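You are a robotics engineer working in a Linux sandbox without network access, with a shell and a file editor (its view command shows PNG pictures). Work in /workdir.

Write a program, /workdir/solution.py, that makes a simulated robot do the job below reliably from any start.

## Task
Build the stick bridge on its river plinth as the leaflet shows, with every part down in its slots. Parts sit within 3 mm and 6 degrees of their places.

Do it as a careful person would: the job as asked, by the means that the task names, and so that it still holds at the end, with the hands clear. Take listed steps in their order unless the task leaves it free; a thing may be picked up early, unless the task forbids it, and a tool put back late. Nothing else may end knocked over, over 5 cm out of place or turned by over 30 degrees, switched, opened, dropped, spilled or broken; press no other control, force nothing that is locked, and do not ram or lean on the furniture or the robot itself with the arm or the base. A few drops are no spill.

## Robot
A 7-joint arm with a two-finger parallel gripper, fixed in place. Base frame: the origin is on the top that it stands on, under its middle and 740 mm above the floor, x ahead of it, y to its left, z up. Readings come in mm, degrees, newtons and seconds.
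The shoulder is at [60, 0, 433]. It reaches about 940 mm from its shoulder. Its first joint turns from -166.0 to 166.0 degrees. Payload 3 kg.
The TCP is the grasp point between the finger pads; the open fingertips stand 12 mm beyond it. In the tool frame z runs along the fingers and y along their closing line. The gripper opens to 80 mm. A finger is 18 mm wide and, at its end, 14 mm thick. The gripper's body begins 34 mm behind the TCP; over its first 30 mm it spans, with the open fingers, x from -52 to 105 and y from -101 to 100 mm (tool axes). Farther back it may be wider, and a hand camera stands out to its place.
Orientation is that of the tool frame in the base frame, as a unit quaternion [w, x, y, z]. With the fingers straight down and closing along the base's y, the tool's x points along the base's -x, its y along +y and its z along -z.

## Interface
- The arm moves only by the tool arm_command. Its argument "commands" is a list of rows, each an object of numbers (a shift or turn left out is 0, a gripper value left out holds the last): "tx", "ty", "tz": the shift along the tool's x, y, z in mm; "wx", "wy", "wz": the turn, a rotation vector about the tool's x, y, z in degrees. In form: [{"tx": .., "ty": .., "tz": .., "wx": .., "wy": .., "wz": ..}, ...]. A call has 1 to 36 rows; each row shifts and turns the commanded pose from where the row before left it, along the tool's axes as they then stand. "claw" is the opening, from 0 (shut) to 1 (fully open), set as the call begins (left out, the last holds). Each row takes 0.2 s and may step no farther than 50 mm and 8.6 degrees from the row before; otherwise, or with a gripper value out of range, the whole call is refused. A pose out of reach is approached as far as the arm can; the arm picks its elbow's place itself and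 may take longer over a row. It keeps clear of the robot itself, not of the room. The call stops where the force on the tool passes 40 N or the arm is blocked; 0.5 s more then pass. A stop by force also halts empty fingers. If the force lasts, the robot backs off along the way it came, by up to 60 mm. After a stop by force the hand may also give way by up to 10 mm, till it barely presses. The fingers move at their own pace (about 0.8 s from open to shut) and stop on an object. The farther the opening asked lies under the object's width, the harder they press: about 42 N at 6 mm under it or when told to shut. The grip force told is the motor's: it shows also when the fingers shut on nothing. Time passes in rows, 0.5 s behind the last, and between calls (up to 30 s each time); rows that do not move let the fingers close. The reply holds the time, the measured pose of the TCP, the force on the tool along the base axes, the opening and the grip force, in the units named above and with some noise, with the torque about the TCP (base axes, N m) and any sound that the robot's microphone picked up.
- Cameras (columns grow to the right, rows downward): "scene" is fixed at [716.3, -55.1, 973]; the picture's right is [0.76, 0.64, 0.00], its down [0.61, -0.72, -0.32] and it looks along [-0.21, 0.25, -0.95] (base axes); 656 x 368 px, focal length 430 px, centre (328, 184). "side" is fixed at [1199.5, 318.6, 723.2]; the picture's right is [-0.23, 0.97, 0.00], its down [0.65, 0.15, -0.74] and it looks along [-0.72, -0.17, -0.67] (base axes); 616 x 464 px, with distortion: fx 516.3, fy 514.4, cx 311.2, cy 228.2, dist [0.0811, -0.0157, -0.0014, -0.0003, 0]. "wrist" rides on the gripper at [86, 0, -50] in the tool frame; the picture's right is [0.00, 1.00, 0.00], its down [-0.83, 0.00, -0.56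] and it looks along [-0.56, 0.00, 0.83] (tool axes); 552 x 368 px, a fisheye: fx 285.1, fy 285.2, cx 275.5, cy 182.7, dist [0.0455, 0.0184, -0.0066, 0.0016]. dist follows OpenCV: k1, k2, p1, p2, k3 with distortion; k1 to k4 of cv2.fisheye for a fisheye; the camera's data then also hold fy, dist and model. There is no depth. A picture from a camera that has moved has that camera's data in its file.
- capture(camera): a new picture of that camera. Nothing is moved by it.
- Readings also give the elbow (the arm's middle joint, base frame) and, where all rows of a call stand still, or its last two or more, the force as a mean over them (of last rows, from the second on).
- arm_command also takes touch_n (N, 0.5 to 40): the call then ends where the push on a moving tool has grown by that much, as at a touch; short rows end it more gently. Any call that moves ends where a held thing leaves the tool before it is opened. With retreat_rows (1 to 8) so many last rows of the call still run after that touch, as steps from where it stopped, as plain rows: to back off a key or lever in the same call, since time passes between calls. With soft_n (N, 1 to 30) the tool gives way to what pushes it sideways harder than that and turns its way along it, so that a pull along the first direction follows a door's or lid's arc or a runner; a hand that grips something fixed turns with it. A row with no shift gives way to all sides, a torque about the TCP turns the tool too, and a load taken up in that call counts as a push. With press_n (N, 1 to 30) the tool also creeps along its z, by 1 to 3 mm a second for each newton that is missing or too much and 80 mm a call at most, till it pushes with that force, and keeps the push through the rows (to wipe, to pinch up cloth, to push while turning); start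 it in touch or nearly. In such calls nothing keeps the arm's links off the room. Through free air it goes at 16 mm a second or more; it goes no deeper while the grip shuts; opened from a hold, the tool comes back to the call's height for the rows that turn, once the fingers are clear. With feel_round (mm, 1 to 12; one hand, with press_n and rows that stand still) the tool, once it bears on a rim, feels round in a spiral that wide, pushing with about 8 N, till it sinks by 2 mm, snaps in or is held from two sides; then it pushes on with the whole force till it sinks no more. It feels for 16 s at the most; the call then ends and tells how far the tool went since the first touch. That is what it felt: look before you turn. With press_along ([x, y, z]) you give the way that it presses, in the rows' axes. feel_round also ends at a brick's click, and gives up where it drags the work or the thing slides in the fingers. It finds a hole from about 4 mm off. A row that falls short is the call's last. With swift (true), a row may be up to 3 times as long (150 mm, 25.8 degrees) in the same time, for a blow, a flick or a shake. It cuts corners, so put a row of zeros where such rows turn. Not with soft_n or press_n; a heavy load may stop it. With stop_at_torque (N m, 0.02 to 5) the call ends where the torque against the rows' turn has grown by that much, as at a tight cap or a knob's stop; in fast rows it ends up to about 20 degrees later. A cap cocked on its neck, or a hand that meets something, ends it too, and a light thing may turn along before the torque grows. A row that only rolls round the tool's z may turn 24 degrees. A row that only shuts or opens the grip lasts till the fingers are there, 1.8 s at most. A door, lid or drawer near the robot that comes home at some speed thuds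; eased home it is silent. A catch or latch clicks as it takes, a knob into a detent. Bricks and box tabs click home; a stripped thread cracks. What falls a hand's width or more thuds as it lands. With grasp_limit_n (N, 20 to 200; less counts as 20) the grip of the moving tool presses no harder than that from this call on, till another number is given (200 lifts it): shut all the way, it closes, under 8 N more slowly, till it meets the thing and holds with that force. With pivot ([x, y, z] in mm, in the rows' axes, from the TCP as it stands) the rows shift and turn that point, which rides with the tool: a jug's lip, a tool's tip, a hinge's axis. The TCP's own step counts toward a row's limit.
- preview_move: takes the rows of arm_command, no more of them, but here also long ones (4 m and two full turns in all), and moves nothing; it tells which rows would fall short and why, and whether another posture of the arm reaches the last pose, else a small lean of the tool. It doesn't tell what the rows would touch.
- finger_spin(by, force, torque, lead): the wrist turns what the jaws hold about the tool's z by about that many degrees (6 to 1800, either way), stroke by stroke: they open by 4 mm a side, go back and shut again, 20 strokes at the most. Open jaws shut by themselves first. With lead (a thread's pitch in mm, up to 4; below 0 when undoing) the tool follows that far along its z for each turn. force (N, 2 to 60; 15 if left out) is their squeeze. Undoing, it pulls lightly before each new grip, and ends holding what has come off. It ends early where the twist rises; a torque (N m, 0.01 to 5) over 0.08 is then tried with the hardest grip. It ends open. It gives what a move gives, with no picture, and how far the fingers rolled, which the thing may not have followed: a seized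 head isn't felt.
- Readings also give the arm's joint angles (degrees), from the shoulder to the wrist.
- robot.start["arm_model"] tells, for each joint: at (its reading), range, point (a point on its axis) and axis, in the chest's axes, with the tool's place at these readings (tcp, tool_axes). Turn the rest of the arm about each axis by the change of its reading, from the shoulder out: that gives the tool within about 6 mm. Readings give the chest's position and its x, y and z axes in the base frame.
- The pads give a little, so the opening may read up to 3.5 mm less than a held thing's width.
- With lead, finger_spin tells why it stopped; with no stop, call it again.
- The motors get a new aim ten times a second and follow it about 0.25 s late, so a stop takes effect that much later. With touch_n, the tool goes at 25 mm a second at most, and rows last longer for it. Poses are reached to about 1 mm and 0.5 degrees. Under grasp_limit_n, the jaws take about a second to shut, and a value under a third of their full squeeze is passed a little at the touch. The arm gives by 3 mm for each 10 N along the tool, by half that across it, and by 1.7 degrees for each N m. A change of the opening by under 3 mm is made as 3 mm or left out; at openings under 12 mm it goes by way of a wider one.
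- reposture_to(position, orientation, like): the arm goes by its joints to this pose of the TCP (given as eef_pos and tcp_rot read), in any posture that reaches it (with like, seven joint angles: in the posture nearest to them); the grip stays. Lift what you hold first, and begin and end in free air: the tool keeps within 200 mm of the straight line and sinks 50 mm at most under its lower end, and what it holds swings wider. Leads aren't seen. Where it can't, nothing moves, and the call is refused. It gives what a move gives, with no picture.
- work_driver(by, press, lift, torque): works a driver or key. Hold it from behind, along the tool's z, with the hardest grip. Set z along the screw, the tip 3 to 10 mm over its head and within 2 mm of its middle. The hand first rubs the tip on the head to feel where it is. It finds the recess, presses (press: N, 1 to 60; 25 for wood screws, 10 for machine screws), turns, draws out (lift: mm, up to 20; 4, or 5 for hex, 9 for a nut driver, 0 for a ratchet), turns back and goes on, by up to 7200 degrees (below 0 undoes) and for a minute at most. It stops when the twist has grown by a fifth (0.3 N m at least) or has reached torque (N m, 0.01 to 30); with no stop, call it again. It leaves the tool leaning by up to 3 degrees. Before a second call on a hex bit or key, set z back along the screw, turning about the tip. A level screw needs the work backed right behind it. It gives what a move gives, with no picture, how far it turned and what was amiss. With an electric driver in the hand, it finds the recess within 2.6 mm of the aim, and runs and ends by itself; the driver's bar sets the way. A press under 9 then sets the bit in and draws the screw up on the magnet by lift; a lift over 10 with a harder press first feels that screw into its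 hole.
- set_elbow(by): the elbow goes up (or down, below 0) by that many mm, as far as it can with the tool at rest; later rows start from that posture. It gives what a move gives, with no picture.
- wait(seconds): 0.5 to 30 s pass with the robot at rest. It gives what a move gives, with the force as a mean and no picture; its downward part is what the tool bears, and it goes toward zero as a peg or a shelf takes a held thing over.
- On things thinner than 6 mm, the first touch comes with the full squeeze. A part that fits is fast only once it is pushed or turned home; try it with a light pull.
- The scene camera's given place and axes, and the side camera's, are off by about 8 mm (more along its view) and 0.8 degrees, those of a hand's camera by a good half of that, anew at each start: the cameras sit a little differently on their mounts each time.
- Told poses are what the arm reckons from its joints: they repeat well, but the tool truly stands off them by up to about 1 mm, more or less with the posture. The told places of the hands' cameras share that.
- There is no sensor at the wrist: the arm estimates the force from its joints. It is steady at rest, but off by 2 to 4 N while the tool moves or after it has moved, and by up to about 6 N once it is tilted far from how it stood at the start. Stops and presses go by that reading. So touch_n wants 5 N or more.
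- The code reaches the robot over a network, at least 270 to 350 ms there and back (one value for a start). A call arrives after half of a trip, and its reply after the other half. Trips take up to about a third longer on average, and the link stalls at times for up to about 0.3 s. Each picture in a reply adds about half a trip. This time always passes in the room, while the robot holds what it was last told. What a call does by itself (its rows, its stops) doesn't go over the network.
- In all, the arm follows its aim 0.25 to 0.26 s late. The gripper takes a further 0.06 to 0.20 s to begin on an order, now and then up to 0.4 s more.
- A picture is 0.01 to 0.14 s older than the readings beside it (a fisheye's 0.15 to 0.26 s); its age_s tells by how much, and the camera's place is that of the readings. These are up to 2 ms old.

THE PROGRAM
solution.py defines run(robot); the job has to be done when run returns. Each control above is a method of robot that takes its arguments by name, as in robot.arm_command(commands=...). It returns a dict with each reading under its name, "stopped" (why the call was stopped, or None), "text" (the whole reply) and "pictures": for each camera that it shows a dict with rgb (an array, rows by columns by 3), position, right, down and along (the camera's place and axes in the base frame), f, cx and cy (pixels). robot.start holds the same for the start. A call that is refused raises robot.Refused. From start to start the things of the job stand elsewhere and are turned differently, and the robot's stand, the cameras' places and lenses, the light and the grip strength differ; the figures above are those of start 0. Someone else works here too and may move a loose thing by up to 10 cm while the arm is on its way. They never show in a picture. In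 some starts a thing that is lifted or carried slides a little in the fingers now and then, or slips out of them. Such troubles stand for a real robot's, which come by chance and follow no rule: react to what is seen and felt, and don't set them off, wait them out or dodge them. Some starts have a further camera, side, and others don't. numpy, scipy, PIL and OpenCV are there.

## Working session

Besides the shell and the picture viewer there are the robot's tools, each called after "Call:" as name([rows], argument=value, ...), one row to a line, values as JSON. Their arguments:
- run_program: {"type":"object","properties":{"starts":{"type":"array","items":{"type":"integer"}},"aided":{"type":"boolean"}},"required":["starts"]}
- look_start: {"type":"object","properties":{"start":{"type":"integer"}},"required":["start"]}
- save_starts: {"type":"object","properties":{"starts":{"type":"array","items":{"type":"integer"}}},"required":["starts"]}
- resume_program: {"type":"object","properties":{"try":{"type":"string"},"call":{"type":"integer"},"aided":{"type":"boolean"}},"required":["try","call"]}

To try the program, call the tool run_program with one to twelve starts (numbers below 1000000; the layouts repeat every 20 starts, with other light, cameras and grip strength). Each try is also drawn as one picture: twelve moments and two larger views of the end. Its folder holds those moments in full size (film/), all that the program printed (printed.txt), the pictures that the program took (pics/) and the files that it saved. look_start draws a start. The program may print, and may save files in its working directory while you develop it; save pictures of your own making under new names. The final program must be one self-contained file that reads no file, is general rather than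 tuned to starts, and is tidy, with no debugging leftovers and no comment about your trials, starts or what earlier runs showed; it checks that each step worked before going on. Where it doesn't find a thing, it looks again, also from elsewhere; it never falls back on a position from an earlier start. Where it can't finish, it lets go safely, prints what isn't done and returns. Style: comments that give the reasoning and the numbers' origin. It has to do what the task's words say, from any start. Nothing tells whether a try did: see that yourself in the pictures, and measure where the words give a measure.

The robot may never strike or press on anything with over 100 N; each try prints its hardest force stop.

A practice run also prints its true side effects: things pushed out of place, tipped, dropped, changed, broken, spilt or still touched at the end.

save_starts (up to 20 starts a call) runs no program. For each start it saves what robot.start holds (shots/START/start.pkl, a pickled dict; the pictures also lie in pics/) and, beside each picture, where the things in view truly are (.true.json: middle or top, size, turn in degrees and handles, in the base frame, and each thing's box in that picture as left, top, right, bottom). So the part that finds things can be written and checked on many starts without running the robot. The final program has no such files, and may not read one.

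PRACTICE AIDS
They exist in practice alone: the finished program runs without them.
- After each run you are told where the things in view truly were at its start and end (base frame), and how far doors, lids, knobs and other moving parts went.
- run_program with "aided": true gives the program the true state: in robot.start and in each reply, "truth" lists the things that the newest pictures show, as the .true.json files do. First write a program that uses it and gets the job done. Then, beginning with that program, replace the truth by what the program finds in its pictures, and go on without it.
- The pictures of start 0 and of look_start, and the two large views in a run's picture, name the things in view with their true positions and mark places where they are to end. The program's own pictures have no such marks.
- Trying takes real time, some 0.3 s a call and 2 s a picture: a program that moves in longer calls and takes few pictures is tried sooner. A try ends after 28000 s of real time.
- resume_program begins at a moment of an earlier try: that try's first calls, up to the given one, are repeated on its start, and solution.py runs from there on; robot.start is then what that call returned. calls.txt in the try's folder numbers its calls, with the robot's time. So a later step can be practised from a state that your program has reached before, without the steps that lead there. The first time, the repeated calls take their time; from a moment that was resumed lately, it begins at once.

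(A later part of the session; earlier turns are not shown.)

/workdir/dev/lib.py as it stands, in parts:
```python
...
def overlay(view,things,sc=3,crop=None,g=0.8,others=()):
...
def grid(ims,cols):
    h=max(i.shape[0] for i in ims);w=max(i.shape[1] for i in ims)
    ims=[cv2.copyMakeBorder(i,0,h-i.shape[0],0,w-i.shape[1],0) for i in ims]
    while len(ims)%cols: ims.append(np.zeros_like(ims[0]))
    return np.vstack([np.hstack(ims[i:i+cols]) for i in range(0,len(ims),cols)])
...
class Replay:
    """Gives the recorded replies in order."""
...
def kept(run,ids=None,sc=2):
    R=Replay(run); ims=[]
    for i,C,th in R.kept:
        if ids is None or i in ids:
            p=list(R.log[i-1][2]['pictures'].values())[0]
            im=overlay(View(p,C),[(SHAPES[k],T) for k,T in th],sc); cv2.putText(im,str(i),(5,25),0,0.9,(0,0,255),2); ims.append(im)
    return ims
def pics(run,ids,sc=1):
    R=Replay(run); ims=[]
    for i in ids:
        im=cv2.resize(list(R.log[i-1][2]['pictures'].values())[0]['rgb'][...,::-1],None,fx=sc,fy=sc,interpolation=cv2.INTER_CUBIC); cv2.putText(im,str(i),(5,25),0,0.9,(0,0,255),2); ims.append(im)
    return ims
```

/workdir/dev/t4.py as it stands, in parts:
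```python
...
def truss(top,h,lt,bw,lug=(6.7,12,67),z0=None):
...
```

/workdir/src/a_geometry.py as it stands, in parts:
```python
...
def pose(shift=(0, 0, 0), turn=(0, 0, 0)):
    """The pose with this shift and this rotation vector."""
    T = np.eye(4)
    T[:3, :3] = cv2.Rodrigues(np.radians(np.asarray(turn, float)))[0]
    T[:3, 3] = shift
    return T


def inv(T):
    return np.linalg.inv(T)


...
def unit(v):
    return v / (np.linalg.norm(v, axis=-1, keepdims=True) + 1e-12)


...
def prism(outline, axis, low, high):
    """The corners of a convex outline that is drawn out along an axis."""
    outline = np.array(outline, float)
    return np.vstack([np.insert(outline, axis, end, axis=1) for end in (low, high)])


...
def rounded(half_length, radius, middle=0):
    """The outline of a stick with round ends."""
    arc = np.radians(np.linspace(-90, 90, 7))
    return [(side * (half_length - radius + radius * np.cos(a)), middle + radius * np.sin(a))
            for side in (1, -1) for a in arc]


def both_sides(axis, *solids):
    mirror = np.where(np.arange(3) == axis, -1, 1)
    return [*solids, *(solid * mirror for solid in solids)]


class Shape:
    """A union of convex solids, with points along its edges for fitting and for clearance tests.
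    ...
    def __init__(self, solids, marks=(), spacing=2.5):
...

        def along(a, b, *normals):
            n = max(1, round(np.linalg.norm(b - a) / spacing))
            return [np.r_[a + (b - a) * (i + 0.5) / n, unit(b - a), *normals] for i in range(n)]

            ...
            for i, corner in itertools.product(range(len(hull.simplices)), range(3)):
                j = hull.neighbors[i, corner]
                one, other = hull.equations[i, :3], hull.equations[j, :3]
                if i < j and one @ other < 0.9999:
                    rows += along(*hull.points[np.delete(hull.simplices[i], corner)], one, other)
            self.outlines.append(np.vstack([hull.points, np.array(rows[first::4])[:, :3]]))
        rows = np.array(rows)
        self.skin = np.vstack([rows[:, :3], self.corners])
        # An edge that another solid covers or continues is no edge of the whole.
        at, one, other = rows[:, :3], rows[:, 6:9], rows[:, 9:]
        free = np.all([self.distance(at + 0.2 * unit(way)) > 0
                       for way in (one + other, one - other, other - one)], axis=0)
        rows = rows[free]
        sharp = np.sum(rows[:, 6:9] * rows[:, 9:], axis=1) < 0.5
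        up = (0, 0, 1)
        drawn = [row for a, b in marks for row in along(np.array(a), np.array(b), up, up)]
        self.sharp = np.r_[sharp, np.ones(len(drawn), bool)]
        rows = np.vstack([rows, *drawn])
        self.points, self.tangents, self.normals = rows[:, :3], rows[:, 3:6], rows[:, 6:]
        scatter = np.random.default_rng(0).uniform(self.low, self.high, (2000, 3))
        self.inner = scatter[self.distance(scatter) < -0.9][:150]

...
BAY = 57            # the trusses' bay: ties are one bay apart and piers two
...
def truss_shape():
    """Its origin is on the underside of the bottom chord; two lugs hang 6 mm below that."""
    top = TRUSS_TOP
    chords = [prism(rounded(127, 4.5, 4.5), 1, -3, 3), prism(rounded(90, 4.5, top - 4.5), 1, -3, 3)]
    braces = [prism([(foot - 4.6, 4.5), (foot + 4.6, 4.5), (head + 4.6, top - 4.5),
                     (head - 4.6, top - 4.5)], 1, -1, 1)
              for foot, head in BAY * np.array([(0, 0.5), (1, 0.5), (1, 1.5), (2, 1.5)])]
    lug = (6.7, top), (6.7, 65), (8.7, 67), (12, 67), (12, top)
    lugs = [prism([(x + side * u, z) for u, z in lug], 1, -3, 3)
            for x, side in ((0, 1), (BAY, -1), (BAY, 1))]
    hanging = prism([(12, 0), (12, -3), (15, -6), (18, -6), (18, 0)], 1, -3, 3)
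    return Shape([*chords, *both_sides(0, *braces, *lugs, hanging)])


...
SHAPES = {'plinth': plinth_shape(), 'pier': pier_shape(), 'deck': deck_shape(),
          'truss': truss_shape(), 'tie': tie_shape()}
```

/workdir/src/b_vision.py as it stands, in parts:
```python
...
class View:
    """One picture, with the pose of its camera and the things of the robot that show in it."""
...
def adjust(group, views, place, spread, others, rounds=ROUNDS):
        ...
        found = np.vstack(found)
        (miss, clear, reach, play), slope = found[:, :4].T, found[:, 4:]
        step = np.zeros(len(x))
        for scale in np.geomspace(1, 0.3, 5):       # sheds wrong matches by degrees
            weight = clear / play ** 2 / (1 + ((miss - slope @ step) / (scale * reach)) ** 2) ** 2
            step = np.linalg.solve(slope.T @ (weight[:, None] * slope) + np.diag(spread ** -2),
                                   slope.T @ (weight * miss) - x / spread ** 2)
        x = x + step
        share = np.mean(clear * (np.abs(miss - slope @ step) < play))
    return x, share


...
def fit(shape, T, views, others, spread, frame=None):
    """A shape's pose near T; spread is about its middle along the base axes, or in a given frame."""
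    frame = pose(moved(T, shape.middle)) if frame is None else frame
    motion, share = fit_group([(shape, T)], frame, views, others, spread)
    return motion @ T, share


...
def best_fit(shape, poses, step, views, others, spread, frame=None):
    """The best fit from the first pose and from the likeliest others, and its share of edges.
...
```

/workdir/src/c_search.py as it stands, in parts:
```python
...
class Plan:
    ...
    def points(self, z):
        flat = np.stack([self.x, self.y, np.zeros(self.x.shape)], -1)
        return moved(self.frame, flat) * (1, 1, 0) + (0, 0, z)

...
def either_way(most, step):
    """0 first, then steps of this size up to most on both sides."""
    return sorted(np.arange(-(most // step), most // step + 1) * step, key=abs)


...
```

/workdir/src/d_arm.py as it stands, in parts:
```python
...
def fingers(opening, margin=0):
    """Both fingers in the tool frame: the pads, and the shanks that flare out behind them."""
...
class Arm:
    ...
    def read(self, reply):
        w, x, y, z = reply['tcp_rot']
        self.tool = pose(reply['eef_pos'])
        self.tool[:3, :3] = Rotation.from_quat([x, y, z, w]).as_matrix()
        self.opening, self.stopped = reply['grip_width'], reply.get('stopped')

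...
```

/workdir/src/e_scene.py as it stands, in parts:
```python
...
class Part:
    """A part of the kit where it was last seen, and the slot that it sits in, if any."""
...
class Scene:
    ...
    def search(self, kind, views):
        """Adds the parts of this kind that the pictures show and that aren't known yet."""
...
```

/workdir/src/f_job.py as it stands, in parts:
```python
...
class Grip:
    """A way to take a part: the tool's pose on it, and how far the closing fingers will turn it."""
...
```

```bash
cd /workdir && cat > /tmp/v.py <<'E'
exec(open('/workdir/dev/lib.py').read())
a=[i[0:1472,900:1400] for i in kept('011_start11',[149,158],4)]
b=[i[0:1472,900:1400] for i in pics('011_start11',[149],4)]
c=[i[0:1472,900:1400] for i in kept('011_start9',None,4)]
R=Replay('011_start9'); print([i for i,_,_ in R.kept])
cv2.imwrite('/tmp/v.png',grid(b+a+[c[15]],4))
E
python3 /tmp/v.py; grep -A12 "TAKE truss" runs/011_start9/printed.txt runs/011_start1/printed.txt | grep -v "registered\|  !" | cut -d: -f2- | cut -c1-130 | sed 's/^runs[^[]*//'
```

```text
[31, 38, 41, 52, 57, 59, 65, 68, 79, 86, 89, 101, 108, 111, 123, 130, 133, 144, 151, 153, 160, 162, 169, 171, 178, 181, 194, 199, 202, 214, 221, 224, 235, 242, 245, 267, 269, 276, 278, 285, 287, 294, 297]
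[134] TAKE truss at (299, 205, 27) for truss at (0, 33, 34) of the plinth 180 -28.50 0 0
[137]   close look [-2.48 -0.61  0.05 -0.06  0.04  0.02] 0.78
[140]   gripped 5.30 [-0.21 -0.34 -0.13 -0.13  0.11 -0.21]
[144]   in hand [ 0.56  0.24 -0.35  0.01  0.06  0.4 ] 0.84
[150]   pushed to [-0.58 -0.23 -3.26 -0.   -0.03 -0.03]
[151]   in hand [ 0.06  0.05 -0.01 -0.31 -0.08 -0.09] 0.75
[151]   seat [-0.42  0.25  3.07] [0.32 0.38 3.51]
[153]   in hand [-0.07 -0.01  0.03  0.06 -0.1   0.04] 0.77
--
[184] TAKE truss at (299, 140, 27) for truss at (0, -33, 34) of the plinth 0 -28.50 0 0
[187]   close look [-2.33 -0.79  0.12 -0.2  -0.03 -0.35] 0.79
[190]   gripped 5.30 [ 0.18 -0.06 -0.42  0.09 -0.15 -0.03]
[194]   in hand [ 0.23  0.53 -0.21  0.44 -0.56  0.5 ] 0.82
[198]   pushed to [ 0.08 -0.47 -0.14  0.04 -0.08 -0.07]
[199]   in hand [ 0.13 -0.   -0.09 -0.37  0.23  0.07] 0.82
[199]   seat [-0.35 -0.29 -0.79] [0.64 0.04 0.35]
[202]   placed truss at (0, -33, 34) of the plinth [ 0.18 -0.11 -0.08 -0.28  0.11  0.02] 0.79
[203] TAKE tie at (243, 713, 20) for tie at (0, 0, 88) of the plinth 0 0 0 0
--
[144] TAKE truss at (597, 458, 29) for truss at (0, 33, 34) of the plinth 180 -28.50 0 0
[147]   close look [ 0.74 -1.2  -0.12 -0.05  0.04 -0.  ] 0.84
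[152]   gripped 5.00 [ 0.04  0.12  0.01  0.26 -0.45  0.09]
[156]   in hand [ 0.5   0.47 -0.26  0.66 -0.07  0.03] 0.87
[162]   pushed to [ 0.07  0.17 -2.23  0.18 -0.29 -0.21]
[163]   in hand [ 0.12 -0.08 -0.06 -0.69  0.26  0.05] 0.79
[163]   seat [-0.43  0.16  1.49] [0.1  0.74 1.69]
[166]   placed truss at (0, 33, 34) of the plinth [ 0.83  0.27  1.15  0.3  -0.68 -0.08] 0.68
[167] TAKE truss at (643, 504, 28) for truss at (0, -33, 34) of the plinth 180 -28.50 0 0
[170]   close look [ 0.39 -1.01  0.17  0.16  0.02  0.02] 0.77
[174]   gripped 5.00 [-0.48 -0.32 -0.26  0.05 -0.41 -0.31]
[178]   in hand [ 0.32 -0.01 -0.5   0.21  0.54 -0.34] 0.89
[184]   pushed to [ 0.92  0.1  -4.75  0.25  0.1   0.09]
[185]   in hand [ 0.01 -0.05  0.02 -0.45 -0.67 -0.09] 0.83
[185]   seat [-1.28 -1.77  3.64] [-0.06 -0.1   6.36]
[187]   in hand [-0.08 -0.01  0.06  0.04 -0.04  0.09] 0.85
```

View /tmp/v.png

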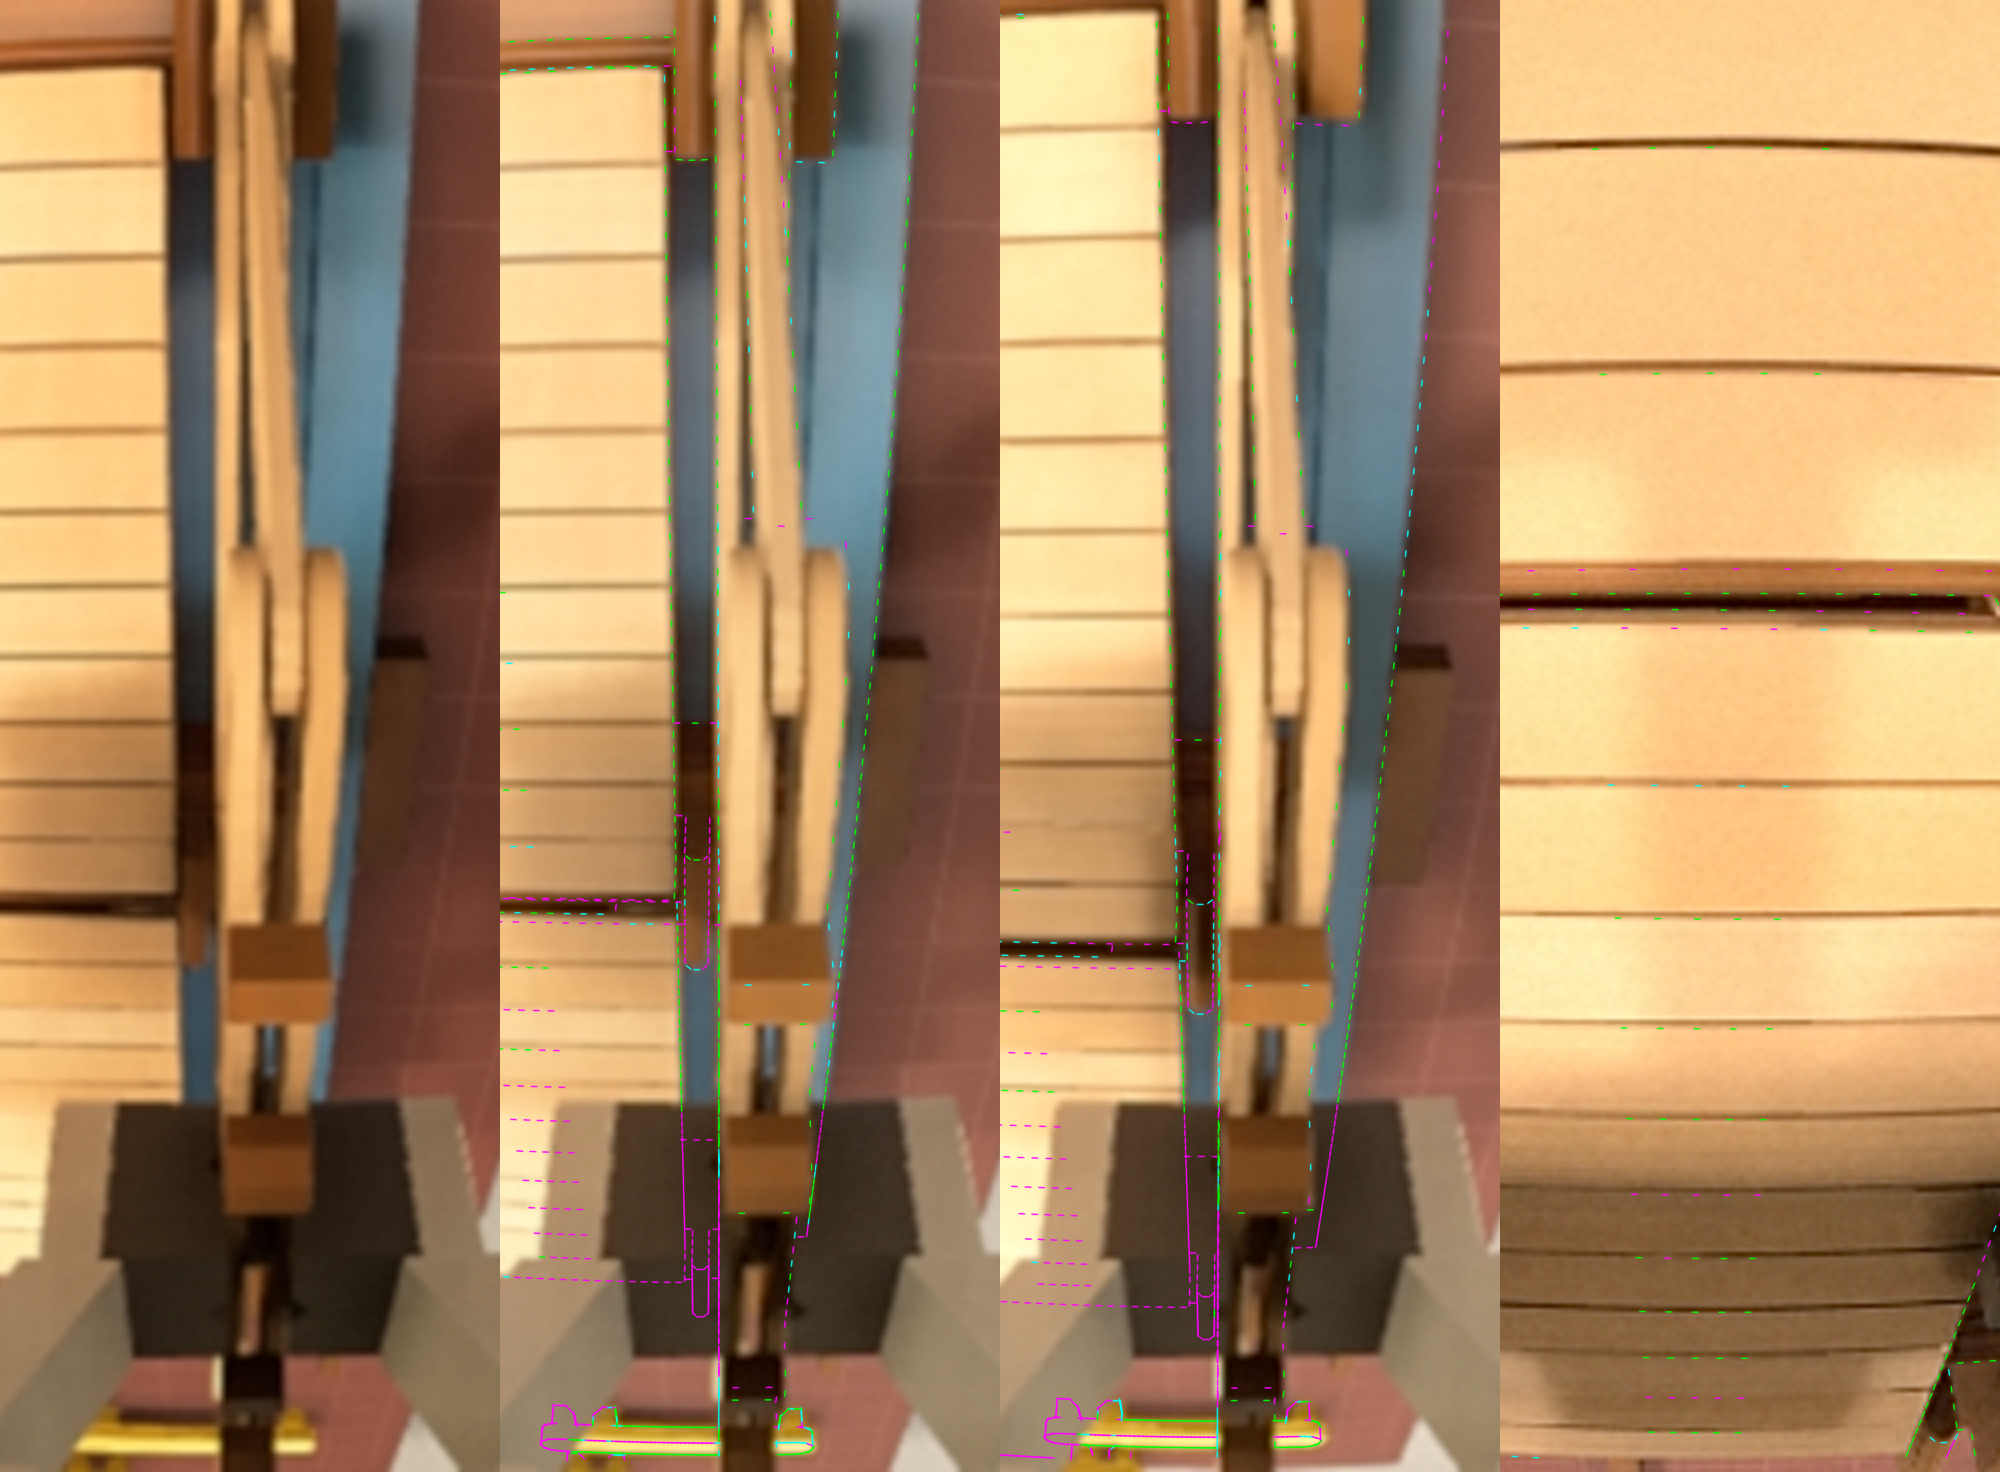

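```bash
cd /workdir && grep -v "candidate" runs/011_start15/printed.txt | head -3 | cut -c1-200; head -22 runs/011_start15/printed.txt | grep candidate | cut -c1-110; echo; grep -c candidate runs/011_start0/printed.txt; grep "calibrated\|parts" runs/011_start0/printed.txt | cut -c1-200;  grep "candidate" runs/011_start0/printed.txt | awk '$NF>0.3' | cut -c1-110 | head -30; echo; grep "TAKE tie\|parts\|calibrated" runs/011_start9/printed.txt | cut -c1-250
cat > /tmp/v.py <<'E'
exec(open('/workdir/dev/lib.py').read())
R=Replay('011_start15'); ids=[i+1 for i,l in enumerate(R.log) if l[0]=='capture']; print(ids)
cv2.imwrite('/tmp/v.png',grid(pics('011_start15',ids[:9],1),3))
E
python3 /tmp/v.py
```

```text
[11] calibrated [ 1.96  1.67  6.76 -0.14 -0.12  0.05 -4.46  2.54  0.8  -0.02 -0.09  0.19] 0.99 (530, 161, 20) 179.70
[34]      ! arm_command stopped in row 14: the arm was blocked (arm near the robot's body); the commanded pose is now the measured one 
Traceback (most recent call last):
[19]   candidate tie 0.92 [ 292.34 -112.62   -1.25    0.23   -0.01   89.78] 0.68
[19]   candidate tie 0.89 [343.02 -46.49  -1.28  -0.1    0.04  89.73] 0.59
[19]   candidate tie 0.88 [292.58  19.32  -0.78  -0.08   0.02  89.95] 0.70
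[19]   candidate deck 1.00 [ 217.66 -116.75    7.73   -0.16    0.2    89.93] 0.57
[19]   candidate deck 1.00 [217.9   26.88   7.62  -0.39  -0.31  89.87] 0.58
[19]   candidate pier 0.96 [-121.12 -131.44   -1.56   -0.92   -0.27    0.15] 0.58
[19]   candidate pier 0.82 [ 120.03 -130.26   -0.19   -0.06    0.45  179.83] 0.49
[19]   candidate pier 0.70 [   0.1  -131.13   -1.27   -0.73   -0.15    0.14] 0.62
[19]   candidate pier 0.67 [485.39 -35.62  -0.81   0.01  -0.04  -5.76] 0.06
[19]   candidate pier 0.62 [396.99 217.9   -0.66   0.04  -0.07  99.29] 0.15
[19]   candidate pier 0.54 [ 131.33 -130.25   -0.46    0.17   -0.29 -179.31] 0.28
[19]   candidate truss 0.95 [-214.56  -40.27    8.26   -0.29   -0.38   89.87] 0.47
[19]   candidate truss 0.70 [-281.28  -40.25    7.97    0.53    0.59   89.63] 0.39
[19]   candidate truss 0.63 [ -84.04 -117.53    4.65   -0.25   -0.64    0.8 ] 0.16
[19]   candidate truss 0.58 [-214.51  -30.45    8.11   -0.4    -0.38   89.86] 0.38
[19]   candidate truss 0.45 [-100.75 -117.14    4.91   -0.19   -0.34    0.55] 0.15
[19]   candidate truss 0.77 [-215.02  -45.35   -0.77   -0.66   -0.62   89.85] 0.38
[19]   candidate truss 0.52 [-281.93  -44.99   -1.67   -0.65   -0.61   89.69] 0.26
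[19]   candidate truss 0.48 [ 419.4   -44.41   -0.69   -0.02    0.01 -174.25] 0.05
[19]   candidate truss 0.47 [-214.91   11.65   -0.84   -0.69   -0.57   89.87] 0.32
[19]   candidate truss 0.45 [-102.32 -126.08   -1.57   -0.16   -0.43    0.55] 0.16

49
[11] calibrated [-0.47 -0.03 -4.12  0.08 -0.45 -0.    2.41 -1.44  0.54 -0.11  0.05 -0.06] 0.90 (482, 254, 20) 44.72
[55] parts tie at (757, 464, 19) tie at (676, 474, 19) tie at (767, 381, 19) deck at (618, 427, 27) deck at (719, 325, 27) pier at (574, 161, 19) pier at (488, 76, 19) pier at (658, 246, 19) truss at 
[19]   candidate tie 0.95 [342.64 -44.6   -0.5   -0.04  -0.05  90.  ] 0.51
[19]   candidate tie 0.94 [292.22  19.72  -0.24   0.03  -0.22  89.97] 0.54
[19]   candidate tie 0.94 [ 292.28 -110.38   -0.44   -0.08   -0.2    90.03] 0.62
[19]   candidate deck 1.00 [218.3   27.23   7.54  -0.65  -0.69  89.94] 0.61
[19]   candidate deck 1.00 [ 218.25 -116.83    7.16   -0.43   -0.51   89.94] 0.54
[19]   candidate pier 0.99 [  -0.19 -130.63   -0.78   -0.67   -0.21    0.12] 0.58
[19]   candidate pier 0.98 [-120.42 -130.83   -1.11   -0.29   -0.11    0.27] 0.55
[19]   candidate pier 0.97 [ 119.54 -130.19   -0.46   -0.12    0.11   -0.2 ] 0.53
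[19]   candidate truss 0.89 [-215.25  -40.19    7.28    0.15    0.23   90.08] 0.53
[19]   candidate truss 0.59 [-279.82  -40.51    7.01   -0.32   -0.29   90.06] 0.43
[19]   candidate truss 0.56 [-215.46  -39.95    7.09    0.1     0.04   89.97] 0.54
[19]   candidate truss 0.46 [-215.43  -40.74    7.08    0.02    0.03   89.98] 0.54
[19]   candidate truss 0.63 [-284.19  -40.62    0.39   -0.57   -0.19   90.03] 0.35
[24]   candidate truss 0.63 [-279.68  -40.51    7.41   -0.5    -0.24   90.09] 0.43
[24]   candidate truss 0.32 [-279.67  -40.51    7.37   -0.49   -0.35   90.05] 0.43
[24]   candidate truss 0.66 [-283.7   -41.58    2.12   -1.19    0.45   90.28] 0.31
[34]   candidate truss 0.63 [-279.68  -40.51    7.41   -0.5    -0.24   90.09] 0.43
[34]   candidate truss 0.66 [-283.7   -41.58    2.12   -1.19    0.45   90.28] 0.31
[45]   candidate truss 0.96 [-279.98  -40.8     7.88    0.2    -0.2    90.1 ] 0.46
[45]   candidate truss 0.59 [-279.98  -40.78    7.87    0.2    -0.2    90.1 ] 0.46
[45]   candidate truss 0.53 [-279.83  -97.53    7.67    0.19   -0.32   90.04] 0.33
[45]   candidate truss 0.83 [-280.16  -40.79    7.46    0.3    -0.09   90.08] 0.45
[45]   candidate truss 0.57 [-280.82  -40.93    6.44    0.19    0.52   90.12] 0.43
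[55]   candidate truss 0.96 [-280.02  -40.65    7.92    0.23   -0.16   90.11] 0.46
[55]   candidate truss 0.59 [-280.02  -40.64    7.91    0.23   -0.17   90.11] 0.46
[55]   candidate truss 0.53 [-279.77  -50.3     7.79    0.06   -0.31   90.08] 0.32
[55]   candidate truss 0.83 [-280.02  -40.66    7.86    0.18   -0.13   90.11] 0.46
[55]   candidate truss 0.57 [-280.54  -40.73    7.27    0.21    0.52   90.16] 0.45

[11] calibrated [ 0.27  3.86  2.2  -0.09  0.32  0.03  2.41 -5.96  0.2  -0.05  0.04  0.18] 0.91 (261, 420, 19) 89.53
[20] parts tie at (373, 712, 19) tie at (243, 713, 20) tie at (373, 712, 19) deck at (235, 639, 27) deck at (379, 638, 27) pier at (390, 299, 19) pier at (391, 419, 19) pier at (392, 540, 19) truss at (299, 205, 27) truss at (299, 140, 27)
[203] TAKE tie at (243, 713, 20) for tie at (0, 0, 88) of the plinth 0 0 0 0
[225] TAKE tie at (373, 712, 19) for tie at (-57, 0, 88) of the plinth 0 10 0 0
[246] TAKE tie at (373, 712, 19) for tie at (57, 0, 88) of the plinth 0 10 0 0
[256] parts tie at (306, 763, 19)
[257] TAKE tie at (306, 763, 19) for tie at (57, 0, 88) of the plinth 0 10 20 15
[3, 5, 7, 9, 11, 15, 19, 23, 27, 31]
```

View /tmp/v.png

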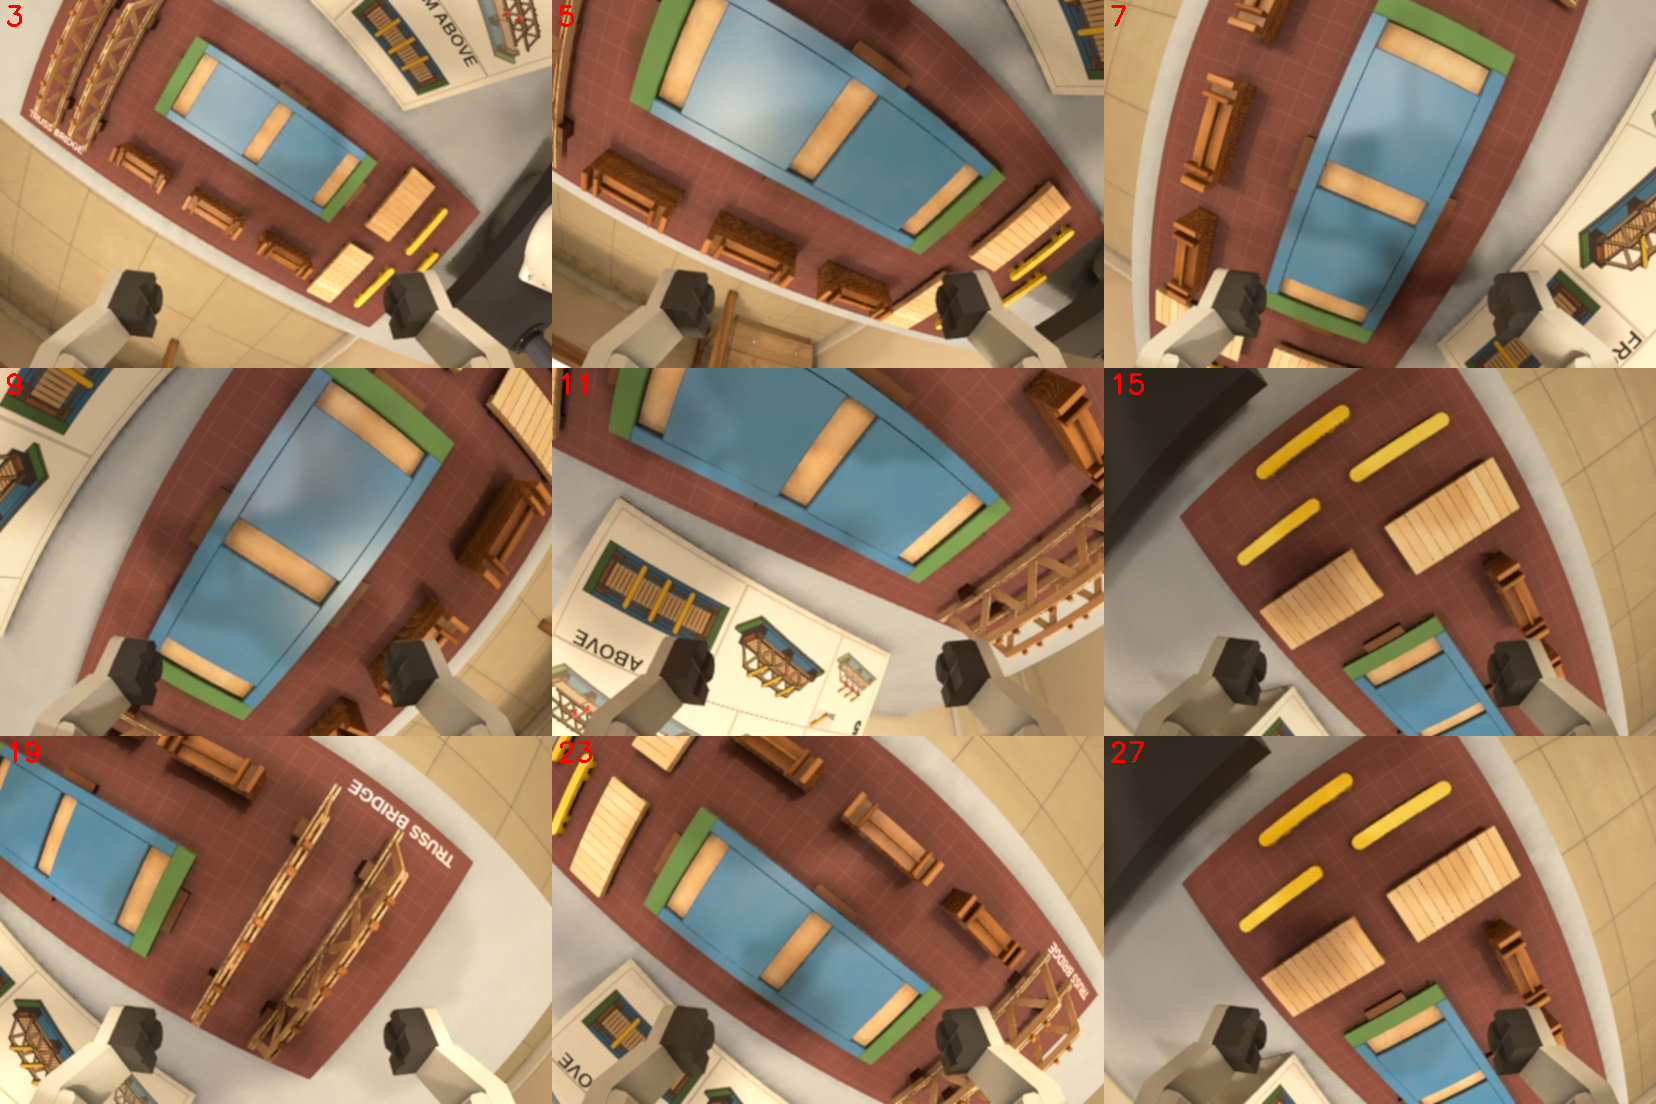

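```bash
cd /workdir && cat > dev/truss.py <<'E'
exec(open('/workdir/dev/lib.py').read())
import re
CASES=[('010_start18',153),('010_start18',189),('011_start1',156),('011_start1',178),('011_start9',144),('011_start9',194),('011_start11',149)]
def cases():
    out=[];cache={}
    for run,i in CASES:
        R=cache.setdefault(run,None) or Replay(run); cache[run]=R
        x=np.array(re.search(r'calibrated \[(.*?)\]',open(f'/workdir/runs/{run}/printed.txt').read()).group(1).split(),float)
        arm=Arm(R); mount=arm.told_mount@pose(x[:3],x[3:6])
        p=R.log[i-1][2]['pictures']['wrist']
        v=View(p,mount,np.eye(4),[(fingers(5,1),np.eye(4))])
        out.append((v,inv(Grip(Part('truss',pose((0,0,27))),0,HOLDS['truss'][0],0,0).on_part)))
    return out
if __name__=='__main__':
    ims=[overlay(v,[(SHAPES['truss'],T)],4)[400:1472,990:1230] for v,T in cases()]
    cv2.imwrite('/tmp/v.png',grid(ims,7))
E
python3 dev/truss.py
```

```text
(no output)
```

View /tmp/v.png

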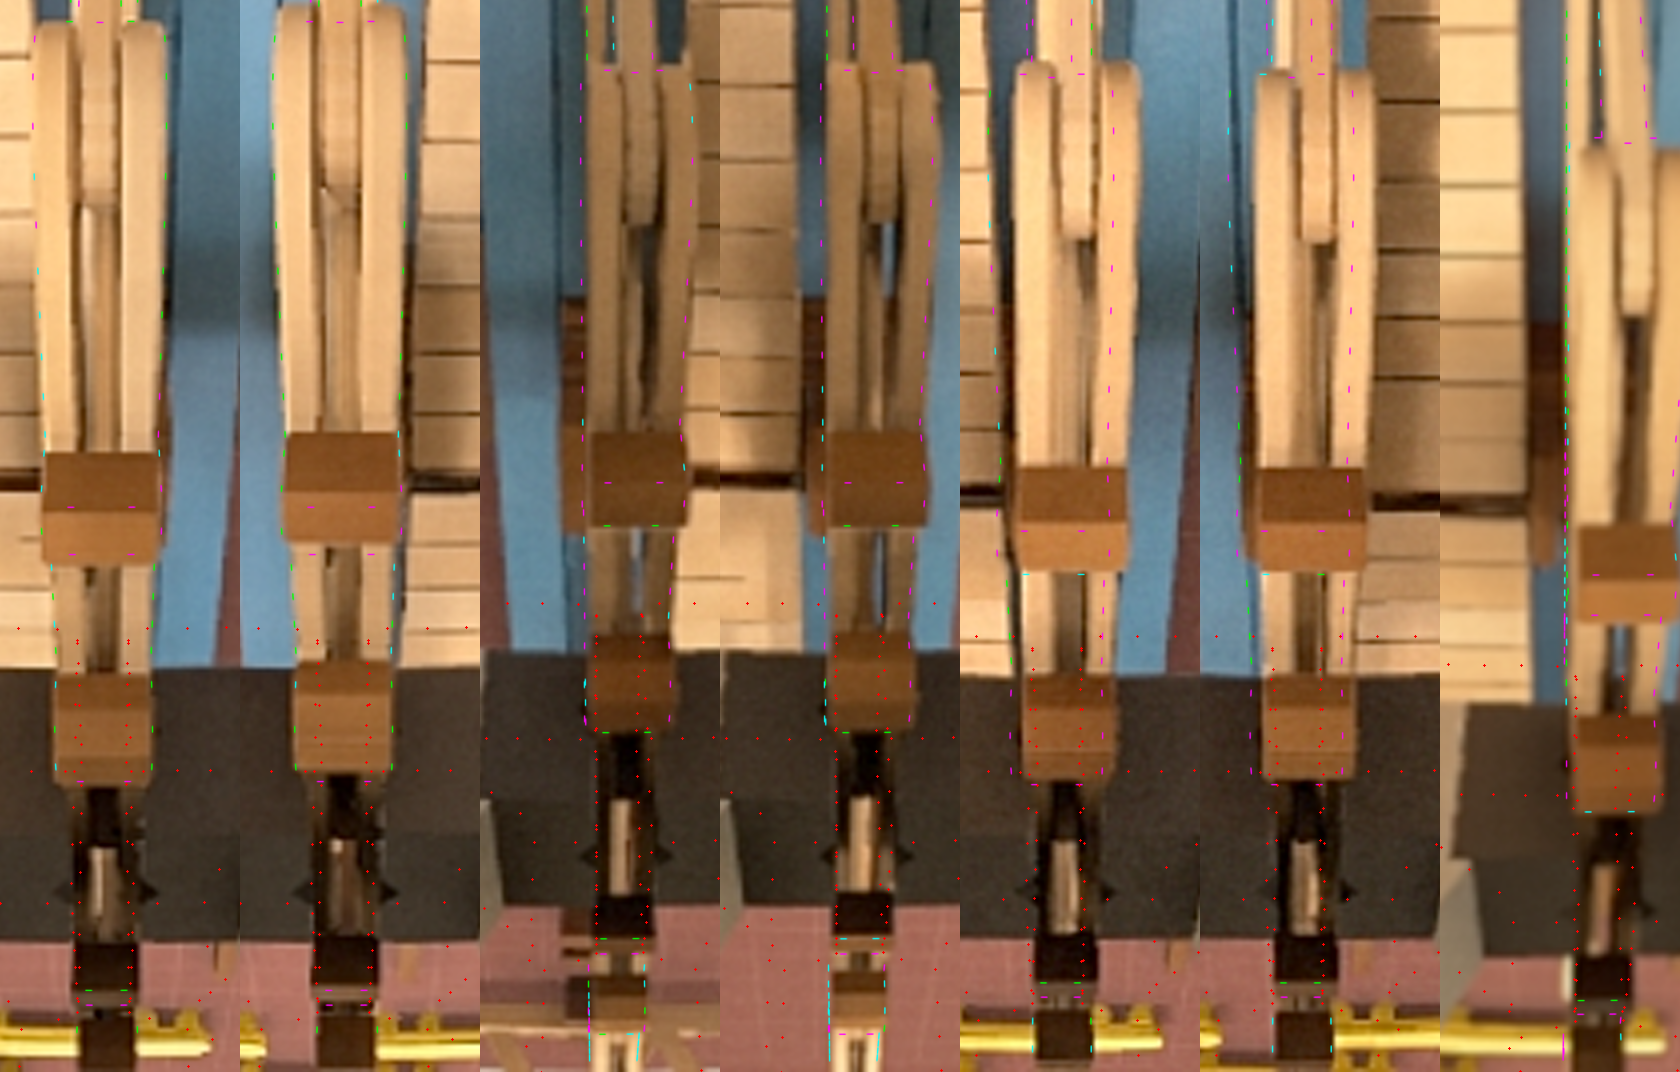

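```bash
cd /workdir && python3 - <<'E'
s=open('src/a_geometry.py').read()
old=s[s.index("        def along(a, b, *normals):"):s.index("        # An edge that another solid covers")]
new='''        def along(a, b, count):
            return a + (b - a) * (np.arange(count)[:, None] + 0.5) / count

        def edge(a, b, *normals):
            """Short edges get closer points: they alone tell where a long part lies lengthwise."""
            length = np.linalg.norm(b - a)
            count = int(min(length, 1.6 * np.sqrt(length)) + 0.9)
            return [np.r_[point, unit(b - a), *normals] for point in along(a, b, count)]

        rows, skins = [], []
        for hull in hulls:
            skins.append([hull.points])
            for i, corner in itertools.product(range(len(hull.simplices)), range(3)):
                j = hull.neighbors[i, corner]
                one, other = hull.equations[i, :3], hull.equations[j, :3]
                if i < j and one @ other < 0.9999:
                    a, b = hull.points[np.delete(hull.simplices[i], corner)]
                    rows += edge(a, b, one, other)
                    skins[-1].append(along(a, b, int(np.linalg.norm(b - a) / spacing)))
        self.outlines = [np.vstack(skin) for skin in skins]
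        self.skin, rows = np.vstack(self.outlines), np.array(rows)
'''
s=s.replace(old,new)
s=s.replace("for row in along(np.array(a), np.array(b), up, up)]","for row in edge(np.array(a), np.array(b), up, up)]")
old=s[s.index("    chords = [prism(rounded(127"):s.index("    braces = [")]
new='''    chords = [prism(rounded(127, 4.5, 4.5), 1, 1, 3), prism(rounded(90, 4.5, top - 4.5), 1, 1, 3)]
'''
s=s.replace(old,new)
s=s.replace('''    return Shape([*chords, *both_sides(0, *braces, *lugs, hanging)])''',
'''    feet = [((x + side * u, -3, top + 0.01), (x + side * u, 3, top + 0.01))
            for x in (-BAY, 0, BAY) for side in (1, -1) for u in (6.7, 12)]
    return Shape([*both_sides(1, *chords), *both_sides(0, *braces, *lugs, hanging)], feet)''')
open('src/a_geometry.py','w').write(s)
E
cat > dev/truss2.py <<'E'
exec(open('/workdir/dev/truss.py').read().split("if __name__")[0])
print({k:(len(s.points),len(s.skin)) for k,s in SHAPES.items()})
rng=np.random.default_rng(1); sh=SHAPES['truss']; ims=[]
for v,T0 in cases():
    res=[];t=time.time()
    for k in range(6):
        d=pose((rng.uniform(-5,5),0,rng.uniform(-5,5)),(0,rng.uniform(-8,8),0)) if k else np.eye(4)
        slides=[pose((x,0,z),(0,a,0))@d@T0 for x,z,a in itertools.product(either_way(6,1.5),either_way(6,1.5),either_way(9,1.5))]
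        T,share=best_fit(sh,slides,1.5,[v],[],IN_HAND,np.eye(4))
        if not k: ims.append(overlay(v,[(sh,T)],4)[400:1472,990:1230])
        e=vec(T@inv(T0)); res.append(f'({e[0]:.1f} {e[2]:.1f} {e[4]:.1f}|{share:.2f})')
    print(*res,f'{(time.time()-t)/6:.1f}s')
cv2.imwrite('/tmp/v.png',grid(ims,7))
E
python3 dev/truss2.py
```

```text
{'plinth': (598, 2512), 'pier': (392, 832), 'deck': (262, 660), 'truss': (1466, 2608), 'tie': (380, 684)}
(0.4 -0.4 1.1|0.65) (0.4 -0.5 1.1|0.65) (0.4 -0.5 1.1|0.64) (0.4 -0.4 1.2|0.64) (0.4 -0.5 1.1|0.65) (0.4 -0.4 1.1|0.66) 0.1s
(0.6 -0.0 -0.6|0.66) (1.2 0.8 2.2|0.63) (0.5 0.1 -0.5|0.68) (1.3 0.9 2.8|0.63) (0.6 0.2 -0.3|0.65) (0.9 0.5 0.9|0.66) 0.1s
(-1.0 0.5 -0.7|0.70) (-2.7 -0.1 1.8|0.60) (3.1 3.8 -2.4|0.53) (-0.9 0.4 -0.7|0.70) (0.7 1.2 3.7|0.60) (-2.8 -0.1 1.9|0.58) 0.2s
(-0.2 0.3 0.7|0.71) (0.8 -0.8 0.2|0.67) (-0.2 0.3 0.6|0.71) (-0.2 0.3 0.6|0.71) (-0.2 0.3 0.6|0.71) (4.1 3.1 -1.6|0.61) 0.2s
(0.9 -0.7 -0.2|0.69) (9.7 -3.4 2.9|0.48) (6.4 4.8 -8.3|0.45) (-4.9 12.9 -3.0|0.48) (0.9 -0.7 -0.2|0.69) (1.0 0.1 0.9|0.62) 0.1s
(-1.0 0.2 -0.9|0.68) (-1.0 0.3 -0.9|0.67) (6.3 6.6 -3.3|0.42) (-1.7 6.8 -11.7|0.51) (2.8 -3.4 2.7|0.54) (-1.7 6.8 -11.7|0.51) 0.1s
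(-0.2 -0.5 0.3|0.65) (0.5 0.5 3.1|0.68) (0.5 0.5 3.1|0.67) (-0.3 -0.5 0.2|0.62) (0.5 0.5 3.1|0.66) (0.5 0.5 3.1|0.67) 0.1s
```

```bash
cd /workdir && python3 - <<'E'
s=open('src/b_vision.py').read()
s=s.replace("share = np.mean(clear * (np.abs(miss - slope @ step) < play))","share = np.mean(clear * np.exp(-((miss - slope @ step) / play) ** 2 / 2))")
open('src/b_vision.py','w').write(s)
E
cat > dev/truss2.py <<'E'
exec(open('/workdir/dev/truss.py').read().split("if __name__")[0])
sh=SHAPES['truss']
def go(v,T,n):
    T,s0=fit(sh,T,[v],[],(0.01,1,0.01,0.7,0.01,0.7),np.eye(4)) if n&1 else (T,0)
    for k in range(1+n//2):
        slides=[pose((x,0,z),(0,a,0))@T for x,z,a in itertools.product(either_way(6,1.0),either_way(6,1.0),either_way(9,1.5))]
        T,share=best_fit(sh,slides,1.0,[v],[],IN_HAND,np.eye(4))
    return T,share
C=cases()
for n in (0,2,3):
  rng=np.random.default_rng(1); print(n)
  for v,T0 in C:
    res=[];t=time.time()
    for k in range(6):
        d=pose((rng.uniform(-5,5),0,rng.uniform(-5,5)),(0,rng.uniform(-8,8),0)) if k else np.eye(4)
        T,share=go(v,d@T0,n)
        e=vec(T@inv(T0)); res.append(f'({e[0]:.1f} {e[2]:.1f} {e[4]:.1f}|{share:.2f})')
    print(*res,f'{(time.time()-t)/6:.1f}s')
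E
python3 dev/truss2.py
```

```text
0
(0.4 -0.4 1.1|0.68) (0.4 -0.4 1.2|0.67) (0.4 -0.5 1.1|0.68) (0.4 -0.4 1.2|0.67) (0.4 -0.5 1.1|0.68) (0.4 -0.4 1.2|0.67) 0.2s
(0.5 0.1 -0.5|0.68) (0.6 0.1 -0.4|0.68) (0.5 0.1 -0.5|0.68) (0.7 -0.2 -0.6|0.69) (0.6 -0.2 -0.6|0.68) (0.9 0.5 0.9|0.67) 0.2s
(-1.0 0.5 -0.7|0.66) (-2.7 -0.1 1.8|0.58) (0.2 4.8 6.7|0.55) (-0.9 0.4 -0.7|0.67) (0.6 1.3 3.7|0.59) (-2.8 -0.1 1.9|0.57) 0.2s
(-0.2 0.3 0.7|0.69) (1.0 1.1 4.1|0.68) (-0.2 0.3 0.7|0.69) (-0.1 0.3 0.7|0.69) (-0.2 0.3 0.6|0.69) (0.8 -0.7 0.2|0.68) 0.2s
(0.9 -0.7 -0.2|0.72) (0.9 0.5 1.8|0.66) (0.2 6.7 -6.9|0.48) (-4.9 12.9 -3.1|0.49) (0.9 -0.7 -0.2|0.71) (1.0 0.1 0.9|0.65) 0.2s
(-1.0 0.2 -0.9|0.69) (-1.1 0.3 -1.0|0.68) (-2.8 8.3 -0.3|0.43) (-6.9 10.7 -15.2|0.53) (-1.0 0.2 -1.1|0.68) (-1.8 6.8 -11.8|0.52) 0.2s
(0.5 0.5 3.1|0.66) (0.5 0.5 3.1|0.67) (0.5 0.5 3.1|0.66) (-0.3 -0.5 0.2|0.67) (0.5 0.5 3.1|0.67) (0.5 0.5 3.1|0.66) 0.2s
2
(0.5 -0.5 1.2|0.67) (0.5 -0.4 1.2|0.68) (0.4 -0.4 1.2|0.67) (0.4 -0.5 1.2|0.68) (0.4 -0.5 1.1|0.68) (0.4 -0.5 1.2|0.68) 0.3s
(0.6 0.2 -0.3|0.68) (0.6 -0.2 -0.7|0.68) (0.6 0.0 -0.6|0.69) (0.6 -0.2 -0.7|0.68) (0.6 0.1 -0.4|0.68) (0.6 0.2 -0.3|0.68) 0.3s
(-0.9 0.4 -0.6|0.66) (-3.2 0.1 1.7|0.57) (-0.8 5.7 6.4|0.55) (-1.0 0.4 -0.7|0.66) (0.8 1.0 3.8|0.58) (-3.3 0.2 1.7|0.58) 0.4s
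(-0.2 0.3 0.6|0.69) (0.8 -0.8 0.2|0.67) (-0.2 0.3 0.6|0.69) (-0.2 0.3 0.6|0.69) (-0.2 0.3 0.6|0.70) (0.8 -0.8 0.1|0.68) 0.4s
(0.9 -0.8 -0.2|0.72) (0.9 -0.7 -0.2|0.72) (-0.0 6.8 -7.1|0.48) (-5.1 13.1 -3.3|0.48) (0.9 -0.7 -0.2|0.70) (0.9 -0.8 -0.2|0.70) 0.4s
(-1.0 0.2 -0.9|0.68) (-1.1 0.3 -1.0|0.68) (-11.5 17.8 -6.9|0.50) (-6.9 10.7 -15.2|0.54) (-1.0 0.2 -0.9|0.69) (-2.2 7.2 -12.0|0.52) 0.4s
(0.5 0.5 3.1|0.66) (0.5 0.5 3.2|0.66) (0.5 0.5 3.1|0.66) (0.5 0.5 3.1|0.66) (0.5 0.5 3.1|0.66) (0.5 0.5 3.1|0.66) 0.4s
3
(0.4 -0.4 1.1|0.68) (0.4 -0.4 1.2|0.68) (0.4 -0.5 1.1|0.68) (0.5 -0.5 1.1|0.69) (0.5 -0.5 1.2|0.67) (0.5 -0.4 1.2|0.68) 0.4s
(0.7 -0.2 -0.6|0.69) (0.7 -0.2 -0.7|0.68) (0.6 -0.2 -0.6|0.68) (0.7 0.2 -0.1|0.68) (0.6 -0.1 -0.7|0.67) (0.6 -0.2 -0.7|0.69) 0.4s
(-1.1 0.5 -0.8|0.66) (-3.3 0.2 1.7|0.57) (5.5 2.3 -6.7|0.55) (-1.1 0.5 -0.8|0.66) (0.6 1.3 3.7|0.59) (-2.4 0.1 1.4|0.58) 0.4s
(-0.2 0.3 0.6|0.69) (0.8 -0.8 0.2|0.68) (-0.2 0.3 0.6|0.69) (-0.2 0.3 0.6|0.69) (-0.2 0.3 0.6|0.69) (-0.2 0.3 0.6|0.69) 0.4s
(0.9 -0.8 -0.2|0.71) (0.9 -0.7 -0.2|0.72) (6.5 4.7 -8.2|0.48) (0.5 0.8 2.0|0.64) (0.9 -0.8 -0.2|0.72) (0.9 -0.8 -0.2|0.72) 0.4s
(-1.1 0.3 -1.0|0.68) (-1.1 0.3 -1.0|0.68) (-1.1 0.3 -1.0|0.68) (-6.6 10.4 -14.9|0.48) (-1.1 0.3 -1.0|0.68) (-4.4 2.6 -2.6|0.51) 0.4s
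(0.5 0.5 3.1|0.66) (0.8 0.2 3.4|0.65) (0.5 0.5 3.1|0.67) (0.5 0.5 3.1|0.66) (0.5 0.5 3.1|0.67) (0.5 0.5 3.1|0.66) 0.4s
```

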